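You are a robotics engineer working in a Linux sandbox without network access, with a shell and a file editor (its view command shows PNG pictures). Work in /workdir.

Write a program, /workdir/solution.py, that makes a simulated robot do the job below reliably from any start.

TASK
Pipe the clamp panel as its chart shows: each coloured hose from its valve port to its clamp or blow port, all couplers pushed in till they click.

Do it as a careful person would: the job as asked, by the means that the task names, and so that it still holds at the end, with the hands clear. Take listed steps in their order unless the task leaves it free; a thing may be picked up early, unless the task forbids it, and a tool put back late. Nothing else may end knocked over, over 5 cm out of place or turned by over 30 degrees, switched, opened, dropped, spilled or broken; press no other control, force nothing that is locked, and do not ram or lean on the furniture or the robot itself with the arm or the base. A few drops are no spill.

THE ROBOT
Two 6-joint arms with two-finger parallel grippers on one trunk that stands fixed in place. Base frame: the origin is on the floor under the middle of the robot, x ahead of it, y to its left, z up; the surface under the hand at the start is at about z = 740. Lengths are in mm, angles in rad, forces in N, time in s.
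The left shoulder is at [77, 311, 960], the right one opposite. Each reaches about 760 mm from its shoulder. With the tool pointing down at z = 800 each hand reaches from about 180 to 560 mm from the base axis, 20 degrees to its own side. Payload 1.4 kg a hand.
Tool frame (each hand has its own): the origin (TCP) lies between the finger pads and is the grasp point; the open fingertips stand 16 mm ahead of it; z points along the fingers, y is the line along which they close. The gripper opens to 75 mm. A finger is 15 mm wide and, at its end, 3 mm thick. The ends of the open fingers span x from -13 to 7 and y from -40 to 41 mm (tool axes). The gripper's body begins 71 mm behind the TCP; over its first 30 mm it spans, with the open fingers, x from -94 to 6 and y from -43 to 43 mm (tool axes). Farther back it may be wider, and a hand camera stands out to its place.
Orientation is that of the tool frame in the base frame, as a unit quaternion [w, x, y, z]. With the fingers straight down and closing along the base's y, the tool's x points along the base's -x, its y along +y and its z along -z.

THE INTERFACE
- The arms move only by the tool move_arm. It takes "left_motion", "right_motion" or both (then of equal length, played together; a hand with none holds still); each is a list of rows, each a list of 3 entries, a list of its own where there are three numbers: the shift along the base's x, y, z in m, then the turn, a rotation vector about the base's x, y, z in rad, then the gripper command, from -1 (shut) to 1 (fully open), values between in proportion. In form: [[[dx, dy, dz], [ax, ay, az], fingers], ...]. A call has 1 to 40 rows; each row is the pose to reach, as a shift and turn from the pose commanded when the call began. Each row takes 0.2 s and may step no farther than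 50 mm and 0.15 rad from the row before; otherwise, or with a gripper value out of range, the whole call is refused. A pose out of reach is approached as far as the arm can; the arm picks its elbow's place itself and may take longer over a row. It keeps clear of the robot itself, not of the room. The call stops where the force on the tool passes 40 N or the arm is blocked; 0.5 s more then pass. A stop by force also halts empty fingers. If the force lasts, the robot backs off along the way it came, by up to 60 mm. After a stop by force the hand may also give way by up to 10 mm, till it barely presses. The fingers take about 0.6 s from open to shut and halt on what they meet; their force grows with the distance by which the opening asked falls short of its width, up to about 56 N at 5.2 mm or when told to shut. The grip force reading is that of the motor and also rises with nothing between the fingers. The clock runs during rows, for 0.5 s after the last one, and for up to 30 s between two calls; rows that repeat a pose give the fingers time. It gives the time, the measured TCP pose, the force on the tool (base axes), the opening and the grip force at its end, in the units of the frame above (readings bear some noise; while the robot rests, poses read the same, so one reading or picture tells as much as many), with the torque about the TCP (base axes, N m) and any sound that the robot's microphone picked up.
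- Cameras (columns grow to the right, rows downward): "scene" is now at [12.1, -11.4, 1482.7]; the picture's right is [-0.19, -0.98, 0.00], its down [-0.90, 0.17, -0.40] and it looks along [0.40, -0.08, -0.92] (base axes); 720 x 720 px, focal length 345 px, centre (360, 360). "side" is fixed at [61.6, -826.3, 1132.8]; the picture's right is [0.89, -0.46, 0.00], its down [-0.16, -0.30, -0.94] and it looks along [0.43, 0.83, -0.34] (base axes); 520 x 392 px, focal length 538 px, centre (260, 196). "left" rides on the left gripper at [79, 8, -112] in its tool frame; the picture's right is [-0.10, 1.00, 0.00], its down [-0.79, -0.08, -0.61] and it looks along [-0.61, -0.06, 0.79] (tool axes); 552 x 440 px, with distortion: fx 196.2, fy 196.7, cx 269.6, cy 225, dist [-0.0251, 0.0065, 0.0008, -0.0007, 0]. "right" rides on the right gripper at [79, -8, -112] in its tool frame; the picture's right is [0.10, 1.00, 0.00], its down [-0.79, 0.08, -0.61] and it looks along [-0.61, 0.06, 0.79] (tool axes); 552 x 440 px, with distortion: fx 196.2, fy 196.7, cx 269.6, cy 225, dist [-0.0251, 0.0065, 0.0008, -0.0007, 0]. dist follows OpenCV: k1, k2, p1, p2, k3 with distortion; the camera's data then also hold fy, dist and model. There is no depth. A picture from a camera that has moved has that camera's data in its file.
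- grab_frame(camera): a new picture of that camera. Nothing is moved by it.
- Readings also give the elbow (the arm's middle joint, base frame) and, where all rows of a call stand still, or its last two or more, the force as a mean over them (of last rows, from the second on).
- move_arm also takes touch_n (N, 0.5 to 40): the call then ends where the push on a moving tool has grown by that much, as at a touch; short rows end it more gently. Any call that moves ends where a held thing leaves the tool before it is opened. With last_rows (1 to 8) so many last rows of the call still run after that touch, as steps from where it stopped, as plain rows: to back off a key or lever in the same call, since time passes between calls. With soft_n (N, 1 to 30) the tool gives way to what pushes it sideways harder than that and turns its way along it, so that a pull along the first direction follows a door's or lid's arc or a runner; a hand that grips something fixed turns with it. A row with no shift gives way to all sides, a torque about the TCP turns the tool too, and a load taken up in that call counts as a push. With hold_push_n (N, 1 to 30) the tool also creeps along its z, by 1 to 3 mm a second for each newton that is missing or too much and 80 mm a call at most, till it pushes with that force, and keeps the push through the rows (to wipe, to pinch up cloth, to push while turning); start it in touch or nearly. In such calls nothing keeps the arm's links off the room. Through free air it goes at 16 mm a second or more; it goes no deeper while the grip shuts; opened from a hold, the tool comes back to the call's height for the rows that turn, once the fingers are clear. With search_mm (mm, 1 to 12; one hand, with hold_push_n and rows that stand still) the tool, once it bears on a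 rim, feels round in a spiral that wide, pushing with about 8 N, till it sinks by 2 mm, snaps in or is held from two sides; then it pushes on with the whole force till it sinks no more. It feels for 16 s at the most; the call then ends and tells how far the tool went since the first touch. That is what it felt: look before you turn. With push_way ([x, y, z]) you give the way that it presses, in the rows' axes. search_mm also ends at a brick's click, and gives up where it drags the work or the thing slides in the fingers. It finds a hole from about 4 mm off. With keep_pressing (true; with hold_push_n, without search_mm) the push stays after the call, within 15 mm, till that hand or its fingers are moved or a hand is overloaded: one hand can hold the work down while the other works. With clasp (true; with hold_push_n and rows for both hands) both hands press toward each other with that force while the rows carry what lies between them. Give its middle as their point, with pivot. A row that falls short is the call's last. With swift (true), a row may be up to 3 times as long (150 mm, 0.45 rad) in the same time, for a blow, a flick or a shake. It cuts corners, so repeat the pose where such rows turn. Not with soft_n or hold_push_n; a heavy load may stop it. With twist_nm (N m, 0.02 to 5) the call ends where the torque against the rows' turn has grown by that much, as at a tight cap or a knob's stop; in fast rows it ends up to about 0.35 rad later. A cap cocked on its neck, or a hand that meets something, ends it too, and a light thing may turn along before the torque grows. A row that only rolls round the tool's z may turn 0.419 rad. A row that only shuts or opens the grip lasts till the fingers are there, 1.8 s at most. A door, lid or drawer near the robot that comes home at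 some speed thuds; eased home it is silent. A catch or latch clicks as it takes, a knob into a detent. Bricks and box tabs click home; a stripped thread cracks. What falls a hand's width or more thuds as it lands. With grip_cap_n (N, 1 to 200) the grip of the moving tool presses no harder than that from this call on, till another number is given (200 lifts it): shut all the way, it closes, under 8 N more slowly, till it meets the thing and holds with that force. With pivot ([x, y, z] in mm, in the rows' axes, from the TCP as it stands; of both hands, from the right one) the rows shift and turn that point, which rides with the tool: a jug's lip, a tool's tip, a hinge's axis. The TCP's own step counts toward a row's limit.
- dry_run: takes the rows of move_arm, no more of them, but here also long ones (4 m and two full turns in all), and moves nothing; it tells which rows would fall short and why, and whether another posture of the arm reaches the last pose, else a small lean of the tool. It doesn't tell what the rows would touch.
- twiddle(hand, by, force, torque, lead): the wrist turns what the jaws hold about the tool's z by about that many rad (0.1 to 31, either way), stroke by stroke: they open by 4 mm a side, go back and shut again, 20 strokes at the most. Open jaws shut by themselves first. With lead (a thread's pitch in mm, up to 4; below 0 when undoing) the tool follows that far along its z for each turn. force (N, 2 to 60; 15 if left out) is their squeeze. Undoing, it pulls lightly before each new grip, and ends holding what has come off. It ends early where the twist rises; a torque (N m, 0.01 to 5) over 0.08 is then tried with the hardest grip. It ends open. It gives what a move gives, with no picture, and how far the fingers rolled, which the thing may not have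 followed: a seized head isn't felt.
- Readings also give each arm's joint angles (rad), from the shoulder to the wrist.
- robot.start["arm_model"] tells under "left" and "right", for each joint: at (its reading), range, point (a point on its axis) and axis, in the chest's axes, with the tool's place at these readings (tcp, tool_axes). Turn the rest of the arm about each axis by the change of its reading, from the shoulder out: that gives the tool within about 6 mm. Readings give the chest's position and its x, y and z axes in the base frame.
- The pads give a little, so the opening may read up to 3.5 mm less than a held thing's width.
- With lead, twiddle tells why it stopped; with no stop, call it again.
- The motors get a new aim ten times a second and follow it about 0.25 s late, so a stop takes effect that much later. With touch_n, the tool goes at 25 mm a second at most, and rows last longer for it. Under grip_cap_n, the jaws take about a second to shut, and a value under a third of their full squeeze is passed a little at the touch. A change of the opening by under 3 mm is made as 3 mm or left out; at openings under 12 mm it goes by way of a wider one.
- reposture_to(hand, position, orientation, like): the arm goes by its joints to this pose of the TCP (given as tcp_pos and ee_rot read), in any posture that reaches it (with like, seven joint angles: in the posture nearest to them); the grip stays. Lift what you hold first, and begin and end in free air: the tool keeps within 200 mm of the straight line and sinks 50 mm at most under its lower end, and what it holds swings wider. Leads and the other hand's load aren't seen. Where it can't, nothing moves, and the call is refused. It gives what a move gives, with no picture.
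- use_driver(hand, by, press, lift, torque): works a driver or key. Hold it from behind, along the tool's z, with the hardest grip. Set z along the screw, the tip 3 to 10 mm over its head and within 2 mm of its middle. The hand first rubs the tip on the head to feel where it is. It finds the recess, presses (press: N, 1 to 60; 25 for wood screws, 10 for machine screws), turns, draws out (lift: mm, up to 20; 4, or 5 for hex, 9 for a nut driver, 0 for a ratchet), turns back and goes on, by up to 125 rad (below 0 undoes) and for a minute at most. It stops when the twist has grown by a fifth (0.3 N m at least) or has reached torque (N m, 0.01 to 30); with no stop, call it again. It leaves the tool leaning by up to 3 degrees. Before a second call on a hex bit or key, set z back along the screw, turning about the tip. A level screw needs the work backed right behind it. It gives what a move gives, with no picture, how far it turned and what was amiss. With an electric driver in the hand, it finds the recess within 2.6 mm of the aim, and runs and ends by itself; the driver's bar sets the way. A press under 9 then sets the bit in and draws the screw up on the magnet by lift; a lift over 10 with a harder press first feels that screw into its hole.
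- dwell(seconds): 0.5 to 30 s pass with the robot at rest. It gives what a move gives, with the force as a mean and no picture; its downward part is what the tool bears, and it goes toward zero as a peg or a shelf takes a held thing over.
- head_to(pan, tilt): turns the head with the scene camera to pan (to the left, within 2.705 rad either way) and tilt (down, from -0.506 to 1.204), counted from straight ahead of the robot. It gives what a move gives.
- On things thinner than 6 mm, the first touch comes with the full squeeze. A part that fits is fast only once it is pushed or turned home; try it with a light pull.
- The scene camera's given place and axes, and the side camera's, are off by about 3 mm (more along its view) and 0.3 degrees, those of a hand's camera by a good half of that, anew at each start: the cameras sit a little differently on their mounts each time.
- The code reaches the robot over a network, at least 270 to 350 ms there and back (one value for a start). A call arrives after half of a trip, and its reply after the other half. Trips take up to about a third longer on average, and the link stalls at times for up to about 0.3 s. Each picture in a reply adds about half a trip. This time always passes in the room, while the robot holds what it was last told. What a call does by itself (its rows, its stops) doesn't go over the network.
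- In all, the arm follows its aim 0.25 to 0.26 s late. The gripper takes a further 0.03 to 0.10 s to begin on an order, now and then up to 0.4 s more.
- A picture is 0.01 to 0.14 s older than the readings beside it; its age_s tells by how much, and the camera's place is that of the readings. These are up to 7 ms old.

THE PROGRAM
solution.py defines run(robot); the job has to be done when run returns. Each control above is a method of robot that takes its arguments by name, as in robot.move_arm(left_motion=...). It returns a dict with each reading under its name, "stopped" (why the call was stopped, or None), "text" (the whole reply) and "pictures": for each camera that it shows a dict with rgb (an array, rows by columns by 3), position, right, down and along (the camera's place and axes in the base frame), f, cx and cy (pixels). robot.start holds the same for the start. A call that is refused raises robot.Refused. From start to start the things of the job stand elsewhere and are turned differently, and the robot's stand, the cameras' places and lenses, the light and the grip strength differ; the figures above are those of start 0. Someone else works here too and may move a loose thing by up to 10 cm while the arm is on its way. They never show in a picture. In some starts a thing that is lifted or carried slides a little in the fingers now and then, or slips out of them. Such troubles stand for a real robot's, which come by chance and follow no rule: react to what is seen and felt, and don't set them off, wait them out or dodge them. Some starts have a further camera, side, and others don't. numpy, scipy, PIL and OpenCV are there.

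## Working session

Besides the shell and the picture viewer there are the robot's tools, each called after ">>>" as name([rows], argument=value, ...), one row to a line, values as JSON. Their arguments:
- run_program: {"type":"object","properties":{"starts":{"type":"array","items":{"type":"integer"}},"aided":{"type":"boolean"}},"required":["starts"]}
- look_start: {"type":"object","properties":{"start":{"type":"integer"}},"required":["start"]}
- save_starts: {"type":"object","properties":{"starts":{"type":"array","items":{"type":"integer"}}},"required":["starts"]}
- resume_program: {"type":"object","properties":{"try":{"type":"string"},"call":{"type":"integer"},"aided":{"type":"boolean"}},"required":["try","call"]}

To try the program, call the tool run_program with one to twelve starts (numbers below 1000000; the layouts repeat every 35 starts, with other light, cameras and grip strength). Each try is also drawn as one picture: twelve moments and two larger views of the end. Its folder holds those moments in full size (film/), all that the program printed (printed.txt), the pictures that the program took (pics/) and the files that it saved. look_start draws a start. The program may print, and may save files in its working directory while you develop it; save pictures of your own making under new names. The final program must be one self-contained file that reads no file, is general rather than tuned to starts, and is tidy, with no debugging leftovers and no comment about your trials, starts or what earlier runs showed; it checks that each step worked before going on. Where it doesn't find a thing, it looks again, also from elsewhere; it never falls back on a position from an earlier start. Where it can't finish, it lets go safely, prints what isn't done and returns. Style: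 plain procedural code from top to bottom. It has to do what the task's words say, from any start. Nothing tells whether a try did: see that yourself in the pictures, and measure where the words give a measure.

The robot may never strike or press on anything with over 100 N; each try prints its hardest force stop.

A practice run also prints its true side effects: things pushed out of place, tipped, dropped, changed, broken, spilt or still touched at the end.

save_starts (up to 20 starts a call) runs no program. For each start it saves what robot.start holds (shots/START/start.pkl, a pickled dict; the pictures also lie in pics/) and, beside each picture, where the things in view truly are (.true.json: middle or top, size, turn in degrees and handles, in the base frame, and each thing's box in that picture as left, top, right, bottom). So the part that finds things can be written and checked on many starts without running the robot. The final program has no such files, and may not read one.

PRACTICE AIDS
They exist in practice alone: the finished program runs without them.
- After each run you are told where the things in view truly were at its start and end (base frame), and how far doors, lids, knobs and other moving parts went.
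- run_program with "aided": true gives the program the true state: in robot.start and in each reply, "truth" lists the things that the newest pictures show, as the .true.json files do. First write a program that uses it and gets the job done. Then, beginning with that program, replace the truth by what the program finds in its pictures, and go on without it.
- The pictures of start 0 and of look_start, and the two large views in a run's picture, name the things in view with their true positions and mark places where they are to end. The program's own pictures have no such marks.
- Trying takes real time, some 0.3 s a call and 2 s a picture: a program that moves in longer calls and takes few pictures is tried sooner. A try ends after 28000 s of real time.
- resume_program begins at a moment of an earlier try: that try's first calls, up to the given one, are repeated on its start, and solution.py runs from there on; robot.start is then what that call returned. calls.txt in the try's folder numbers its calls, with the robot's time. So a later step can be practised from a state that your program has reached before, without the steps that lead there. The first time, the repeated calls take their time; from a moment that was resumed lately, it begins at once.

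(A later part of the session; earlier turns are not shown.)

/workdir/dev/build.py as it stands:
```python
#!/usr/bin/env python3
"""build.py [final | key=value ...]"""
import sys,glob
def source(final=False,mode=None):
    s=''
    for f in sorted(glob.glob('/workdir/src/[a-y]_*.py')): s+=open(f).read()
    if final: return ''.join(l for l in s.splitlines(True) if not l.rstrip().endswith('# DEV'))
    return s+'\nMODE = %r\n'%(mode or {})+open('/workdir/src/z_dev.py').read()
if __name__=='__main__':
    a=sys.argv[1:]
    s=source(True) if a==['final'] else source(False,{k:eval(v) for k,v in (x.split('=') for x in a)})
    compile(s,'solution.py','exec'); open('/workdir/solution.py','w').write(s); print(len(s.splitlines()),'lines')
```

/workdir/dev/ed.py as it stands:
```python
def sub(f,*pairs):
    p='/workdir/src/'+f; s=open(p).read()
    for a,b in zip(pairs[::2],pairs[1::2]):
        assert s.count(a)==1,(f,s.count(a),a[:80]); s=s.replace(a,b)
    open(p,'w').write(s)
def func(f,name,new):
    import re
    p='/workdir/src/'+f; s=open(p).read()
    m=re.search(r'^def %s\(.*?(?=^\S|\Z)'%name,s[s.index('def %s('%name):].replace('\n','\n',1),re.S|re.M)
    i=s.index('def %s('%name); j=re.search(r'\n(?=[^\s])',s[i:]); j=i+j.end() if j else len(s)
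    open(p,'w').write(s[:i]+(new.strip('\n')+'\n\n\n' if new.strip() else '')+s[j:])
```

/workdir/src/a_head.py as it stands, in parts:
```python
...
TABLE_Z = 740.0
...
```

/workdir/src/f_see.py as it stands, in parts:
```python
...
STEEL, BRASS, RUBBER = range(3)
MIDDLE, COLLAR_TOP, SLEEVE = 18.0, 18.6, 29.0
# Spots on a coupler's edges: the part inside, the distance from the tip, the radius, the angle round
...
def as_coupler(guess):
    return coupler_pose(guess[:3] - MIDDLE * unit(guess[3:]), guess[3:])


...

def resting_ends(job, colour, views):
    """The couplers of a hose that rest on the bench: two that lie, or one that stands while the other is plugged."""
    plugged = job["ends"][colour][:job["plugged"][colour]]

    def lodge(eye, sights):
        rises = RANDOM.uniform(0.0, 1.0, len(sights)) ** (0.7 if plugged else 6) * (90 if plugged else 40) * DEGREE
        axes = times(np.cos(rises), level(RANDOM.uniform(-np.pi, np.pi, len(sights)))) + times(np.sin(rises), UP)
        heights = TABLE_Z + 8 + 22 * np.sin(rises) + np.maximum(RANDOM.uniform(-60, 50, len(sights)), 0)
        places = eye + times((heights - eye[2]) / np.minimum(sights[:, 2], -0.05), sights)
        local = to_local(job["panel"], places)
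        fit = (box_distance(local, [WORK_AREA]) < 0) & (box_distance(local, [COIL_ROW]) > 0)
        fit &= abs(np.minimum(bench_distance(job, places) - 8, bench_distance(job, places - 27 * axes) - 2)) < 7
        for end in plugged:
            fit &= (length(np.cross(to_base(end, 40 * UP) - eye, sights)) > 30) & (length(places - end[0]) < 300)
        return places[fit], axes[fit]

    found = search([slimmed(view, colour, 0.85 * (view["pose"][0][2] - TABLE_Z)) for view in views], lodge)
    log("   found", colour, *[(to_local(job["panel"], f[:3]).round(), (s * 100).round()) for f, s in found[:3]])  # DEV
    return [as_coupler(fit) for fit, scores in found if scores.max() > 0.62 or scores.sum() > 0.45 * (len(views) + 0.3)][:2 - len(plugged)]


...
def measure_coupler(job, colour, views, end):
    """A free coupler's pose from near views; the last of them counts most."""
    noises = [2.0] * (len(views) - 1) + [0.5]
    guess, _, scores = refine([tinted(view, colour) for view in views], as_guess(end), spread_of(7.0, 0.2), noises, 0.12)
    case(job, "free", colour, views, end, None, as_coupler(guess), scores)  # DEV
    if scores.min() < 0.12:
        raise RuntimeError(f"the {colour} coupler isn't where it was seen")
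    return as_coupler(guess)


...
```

>>> run_program(starts=[41], aided=true)

```text
start 41: the program ran to its end; ended at 275 s after 112 calls; force stops 0; side effects: none; picture: runs/034_start41/film.png
truly, at the start (base frame, mm): red air hose middle [354.0, -354.0, 745.0]; red coupler middle [494.0, -362.0, 748.0], turned -95.0 degrees; red coupler middle [215.0, -337.0, 748.0], turned -95.0 degrees; blue air hose middle [373.0, 140.0, 745.0]; blue coupler middle [513.0, 133.0, 748.0], turned -91.0 degrees; blue coupler middle [233.0, 138.0, 748.0], turned -91.0 degrees; yellow air hose middle [361.0, -274.0, 745.0]; yellow coupler middle [501.0, -277.0, 748.0], turned -93.0 degrees; yellow coupler middle [222.0, -262.0, 748.0], turned -93.0 degrees; green air hose middle [451.0, 246.0, 748.0]; green coupler middle [583.0, 199.0, 748.0], turned -105.0 degrees; green coupler middle [320.0, 297.0, 748.0], turned -116.0 degrees; black air hose middle [407.0, 230.0, 745.0]; black coupler middle [538.0, 280.0, 748.0], turned -65.0 degrees; black coupler middle [276.0, 180.0, 748.0], turned -72.0 degrees; black knurled nut middle [370.0, -505.0, 748.0], turned -90.0 degrees
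truly, at the end (base frame, mm): red air hose middle [354.0, -354.0, 745.0]; red coupler middle [494.0, -362.0, 748.0], turned -95.0 degrees; red coupler middle [215.0, -337.0, 748.0], turned -95.0 degrees; blue air hose middle [426.0, 72.0, 835.0]; blue coupler middle [420.0, -15.0, 794.0], turned -147.0 degrees; blue coupler middle [414.0, 161.0, 759.0], turned 157.0 degrees; yellow air hose middle [361.0, -274.0, 745.0]; yellow coupler middle [501.0, -277.0, 748.0], turned -93.0 degrees; yellow coupler middle [222.0, -262.0, 748.0], turned -93.0 degrees; green air hose middle [451.0, 246.0, 748.0]; green coupler middle [583.0, 199.0, 748.0], turned -105.0 degrees; green coupler middle [320.0, 297.0, 748.0], turned -116.0 degrees; black air hose middle [407.0, 230.0, 745.0]; black coupler middle [538.0, 280.0, 748.0], turned -65.0 degrees; black coupler middle [276.0, 180.0, 748.0], turned -72.0 degrees; black knurled nut middle [290.0, -505.0, 748.0], turned -90.0 degrees
yellow hose: the left hand can't get at the yellow coupler
yellow hose: the left hand can't get at the yellow coupler
yellow hose: the left hand can't get at the yellow coupler
yellow hose: the left hand can't get at the yellow coupler
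yellow hose: the left hand can't get at the yellow coupler
yellow hose: the left hand can't get at the yellow coupler
plugged {'red': 0, 'blue': 1, 'yellow': 0, 'green': 0, 'black': 0} clock 275.2
```

```bash
cd /workdir/dev; ./lq 34 | head -70
```

```text
c3 chart [0 1 2 3 4] [24.7 24. 21.4 21.9 22.5]
c3 chart [0 1 2 3 4] [25. 23.9 20.1 22.2 22.8]
c25 STEP blue 0
c26 found blue [-116 196 11] [91] [163 191 10] [88]
c28 found blue [167 193 7] [86 93] [-115 197 8] [91 86]
c29 found red [-136 -275 8] [116 0]
c29 found yellow [-130 -200 10] [98 0] [150 -216 8] [90 0] [-59 62 64] [0 62]
c29 found green [-31 356 8] [82 111]
c29 found black [190 341 5] [90 116] [-75 239 10] [88 82]
c31 case free [14] [33] moved [-0.1 1.9 -3.7][-5 -4] ERR [-0.3 -0.8 -0.4][-1 3]
c33 case free [14 15] [32 42] moved [0.5 -0.7 0.3][-2 2] ERR [-0.9 0. -0.7][1 0]
c37 grip 14.4 55.7 [-0.3 0.3 32.3] [19.5 0. 27.8] [0. -0. -1]
c44 hanging blue [127 14 -97] [40 80 102]
c44 case hang [16 17 18] 0 moved [123.8 13.6 34.9][-12 0] ERR [-2. -0.1 2.5][0 0]
c44 hand_over left blue
c46 case free [19] [32] moved [-2.1 -0.1 1.1][-1 0] ERR [0.2 0. 1.4][1 0]
c48 case free [19 20] [32 34] moved [0.1 0.2 -0.1][0 3] ERR [-0. -0.2 1.4][0 -3]
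c52 grip 14.8 55.6 [0.4 -0.3 31.6] [23.4 0. 21.6] [-0.1 1. -0.1]
c65 hanging blue [102 70 -85] [64 103 121]
c65 case hang [21 22 23] 0 moved [102.4 70.1 46.8][15 3] ERR [-0.7 0.6 1.4][-2 -4]
c66 first [58. 93.4] 1.4019742305121015 [1. 1. 1. 1. 1]
c69 plug right blue
c72 case held [24 25] [31 19] 1 1 moved [1.7 -0.1 -0.2][0 1] ERR [1.3 0.4 0.1][-1 -1]
c76 case held [26 27] [30 19] 1 1 moved [0.9 -0.1 0.7][-1 0] ERR [0.6 0.6 -0.2][0 -1]
c81 push 14 reached 13.2 [-3.9 -4.6] true [0 0 -11] 1 F [2.0 1.5 13.2]
c82 push 18 reached 17.5 [-5.1 -6.2] true [0 0 -14] 1 F [-0.4 -0.4 20.0]
c88 STEP yellow 0
c89 found yellow [-128 -201 8] [101] [153 -217 4] [91]
c91 found yellow [-128 -201 5] [93 113] [151 -216 7] [90 114]
c92 found red [-135 -277 6] [114 120] [144 -301 8] [94 126]
c92 found blue [68 224 7] [83 0]
c92 found green [-30 352 14] [93 0]
c92 found black [-74 239 10] [98 0] [188 339 12] [96 0] [90 -131 47] [24 40]
c92 TROUBLE the left hand can't get at the yellow coupler
c92 STEP yellow 0
c93 found yellow [-127 -199 11] [97] [152 -216 6] [90]
c95 found yellow [150 -216 7] [89 112] [-127 -201 4] [91 100]
c96 found red [-135 -277 6] [112 120] [144 -301 8] [92 123]
c96 found blue [62 219 16] [82 0]
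c96 found green [-30 350 17] [95 0]
c96 found black [-73 240 8] [98 0] [185 337 17] [96 0] [89 -134 51] [29 58]
c96 TROUBLE the left hand can't get at the yellow coupler
c96 STEP yellow 0
c97 found yellow [-127 -201 7] [99] [155 -218 1] [92]
c99 found yellow [151 -216 6] [91 121] [-127 -201 5] [92 112]
c100 found red [-136 -277 7] [111 126] [144 -302 7] [93 129]
c100 found blue [62 219 15] [82 1]
c100 found green [-30 352 14] [93 0] [228 257 11] [81 0]
c100 found black [-74 240 9] [98 0] [197 343 -0] [96 0] [-88 -47 7] [21 37]
c100 TROUBLE the left hand can't get at the yellow coupler
c100 STEP yellow 0
c101 found yellow [-125 -203 3] [100] [152 -217 6] [92]
c103 found yellow [152 -216 6] [91 119] [-126 -201 7] [93 113]
c104 found red [-135 -277 6] [113 124] [144 -301 8] [93 127]
c104 found blue [61 219 18] [82 0]
c104 found green [-30 350 17] [95 0]
c104 found black [-74 239 11] [99 0] [192 340 9] [95 0] [-88 -52 6] [21 37]
c104 TROUBLE the left hand can't get at the yellow coupler
c104 STEP yellow 0
c105 found yellow [-127 -201 6] [100] [147 -214 11] [92]
c107 found yellow [151 -216 7] [91 119] [-127 -201 6] [92 114]
c108 found red [-135 -277 6] [114 123] [144 -301 8] [92 125]
c108 found blue [61 221 18] [80 1] [101 213 15] [0 50] [92 164 13] [0 38]
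c108 found green [-28 353 11] [93 0]
c108 found black [-73 240 9] [99 0] [189 339 11] [95 0] [-188 -6 13] [0 60]
c108 TROUBLE the left hand can't get at the yellow coupler
c108 STEP yellow 0
c109 found yellow [-126 -201 6] [98] [155 -218 1] [91]
c111 found yellow [152 -216 6] [90 116] [-127 -201 5] [91 110]
c112 found red [-135 -276 6] [116 120] [144 -301 8] [93 127]
```

```bash
cd /workdir/dev; PYTHONPATH=. python3 - <<'E'
from ed import *
F='f_see.py'
sub(F,'''def resting_ends(''','''def rested(guess, reach):
    """The coupler of a guess, laid flat on the table if its sleeve is no farther than reach above it."""
    if (guess[2] + np.array([-4.0, 20.0]) * guess[5]).max() < TABLE_Z + RADIUS + reach:
        guess = np.r_[guess[:2], TABLE_Z + RADIUS, guess[3:5], 0.0]
    return as_coupler(guess)


def resting_ends(''','return [as_coupler(fit) for fit, scores in found if scores.max() > 0.62','return [rested(fit, 8.0) for fit, scores in found if scores.max() > 0.65',
'''        raise RuntimeError(f"the {colour} coupler isn't where it was seen")
    return as_coupler(guess)''','''        raise RuntimeError(f"the {colour} coupler isn't where it was seen")
    return rested(guess, 3.0 if len(views) == 1 else 0.8)''','MIDDLE, COLLAR_TOP, SLEEVE = 18.0, 18.6, 29.0','MIDDLE, COLLAR_TOP, SLEEVE, RADIUS = 18.0, 18.6, 29.0, 7.8')
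p='/workdir/src/'+F; s=open(p).read(); a,b=s.split('29.0, 7.8'); open(p,'w').write(a+'29.0, 7.8'+b.replace('7.8','RADIUS'))
E
python3 build.py peek=0
```

```text
1688 lines
```

>>> run_program(starts=[41,65], aided=true)

```text
start 41: the program ran to its end; ended at 2202 s after 752 calls; force stops 8, the hardest at 64 N; side effects: none; picture: runs/035_start41/film.png
truly, at the start (base frame, mm): red air hose middle [354.0, -354.0, 745.0]; red coupler middle [494.0, -362.0, 748.0], turned -95.0 degrees; red coupler middle [215.0, -337.0, 748.0], turned -95.0 degrees; blue air hose middle [373.0, 140.0, 745.0]; blue coupler middle [513.0, 133.0, 748.0], turned -91.0 degrees; blue coupler middle [233.0, 138.0, 748.0], turned -91.0 degrees; yellow air hose middle [361.0, -274.0, 745.0]; yellow coupler middle [501.0, -277.0, 748.0], turned -93.0 degrees; yellow coupler middle [222.0, -262.0, 748.0], turned -93.0 degrees; green air hose middle [451.0, 246.0, 748.0]; green coupler middle [583.0, 199.0, 748.0], turned -105.0 degrees; green coupler middle [320.0, 297.0, 748.0], turned -116.0 degrees; black air hose middle [407.0, 230.0, 745.0]; black coupler middle [538.0, 280.0, 748.0], turned -65.0 degrees; black coupler middle [276.0, 180.0, 748.0], turned -72.0 degrees; black knurled nut middle [370.0, -505.0, 748.0], turned -90.0 degrees
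truly, at the end (base frame, mm): red air hose middle [354.0, -354.0, 745.0]; red coupler middle [494.0, -362.0, 748.0], turned -95.0 degrees; red coupler middle [215.0, -337.0, 748.0], turned -95.0 degrees; blue air hose middle [347.0, -11.0, 852.0]; blue coupler middle [420.0, -15.0, 794.0], turned -138.0 degrees; blue coupler middle [280.0, -2.0, 794.0], turned 139.0 degrees; yellow air hose middle [348.0, -57.0, 861.0]; yellow coupler middle [280.0, -60.0, 794.0], turned 6.0 degrees; yellow coupler middle [420.0, -60.0, 795.0], turned 23.0 degrees; green air hose middle [358.0, -134.0, 851.0]; green coupler middle [420.0, -105.0, 795.0], turned -80.0 degrees; green coupler middle [280.0, -118.0, 795.0], turned 13.0 degrees; black air hose middle [372.0, -189.0, 820.0]; black coupler middle [420.0, -150.0, 794.0], turned -63.0 degrees; black coupler middle [277.0, -219.0, 752.0], turned -40.0 degrees; black knurled nut middle [290.0, -505.0, 748.0], turned -90.0 degrees
green hose: stopped in row 4 (right hand): the force on the tool passed its limit at 51 N (the readings are from after the stop); the commanded pose is now the measured one
black hose: stopped in row 15 (right hand): the force on the tool passed its limit at 45 N (the readings are from after the stop); the commanded pose is now the measured one
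black hose: stopped in row 1 (right hand): the held thing left the tool; the commanded pose is now the measured one
black hose: stopped in row 1 (right hand): the held thing left the tool; the commanded pose is now the measured one
black hose: stopped in row 31 (right hand): the force on the tool passed its limit at 40 N (the readings are from after the stop); the commanded pose is now the measured one
black hose: no free black coupler is in sight
black hose: no free black coupler is in sight
plugged {'red': 0, 'blue': 2, 'yellow': 2, 'green': 2, 'black': 1} clock 2202.3

start 65: the program ran to its end; ended at 1369 s after 584 calls; force stops 1, the hardest at 47 N; side effects: none; picture: runs/035_start65/film.png
truly, at the start (base frame, mm): red air hose middle [366.0, -309.0, 745.0]; red coupler middle [506.0, -301.0, 748.0], turned -88.0 degrees; red coupler middle [226.0, -310.0, 748.0], turned -88.0 degrees; blue air hose middle [330.0, 139.0, 745.0]; blue coupler middle [470.0, 142.0, 748.0], turned -87.0 degrees; blue coupler middle [190.0, 127.0, 748.0], turned -87.0 degrees; yellow air hose middle [313.0, -265.0, 745.0]; yellow coupler middle [453.0, -268.0, 748.0], turned -93.0 degrees; yellow coupler middle [173.0, -253.0, 748.0], turned -93.0 degrees; green air hose middle [348.0, 259.0, 745.0]; green coupler middle [488.0, 269.0, 748.0], turned -84.0 degrees; green coupler middle [209.0, 242.0, 748.0], turned -84.0 degrees; black air hose middle [325.0, 188.0, 745.0]; black coupler middle [465.0, 180.0, 748.0], turned -92.0 degrees; black coupler middle [185.0, 189.0, 748.0], turned -92.0 degrees; black knurled nut middle [320.0, -505.0, 748.0], turned -90.0 degrees
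truly, at the end (base frame, mm): red air hose middle [298.0, 32.0, 859.0]; red coupler middle [370.0, 30.0, 794.0], turned -123.0 degrees; red coupler middle [230.0, 52.0, 794.0], turned 174.0 degrees; blue air hose middle [295.0, -13.0, 860.0]; blue coupler middle [370.0, -15.0, 794.0], turned -151.0 degrees; blue coupler middle [230.0, -2.0, 794.0], turned 129.0 degrees; yellow air hose middle [297.0, -58.0, 862.0]; yellow coupler middle [230.0, -60.0, 794.0], turned -6.0 degrees; yellow coupler middle [370.0, -60.0, 794.0], turned 22.0 degrees; green air hose middle [307.0, -134.0, 856.0]; green coupler middle [370.0, -105.0, 795.0], turned -56.0 degrees; green coupler middle [230.0, -118.0, 794.0], turned -15.0 degrees; black air hose middle [298.0, -153.0, 860.0]; black coupler middle [370.0, -150.0, 794.0], turned -68.0 degrees; black coupler middle [230.0, -172.0, 795.0], turned -1.0 degrees; black knurled nut middle [320.0, -505.0, 748.0], turned -90.0 degrees
black hose: stopped in row 15 (right hand): the force on the tool passed its limit at 47 N (the readings are from after the stop); the commanded pose is now the measured one
plugged {'red': 2, 'blue': 2, 'yellow': 2, 'green': 2, 'black': 2} clock 1369.0
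```

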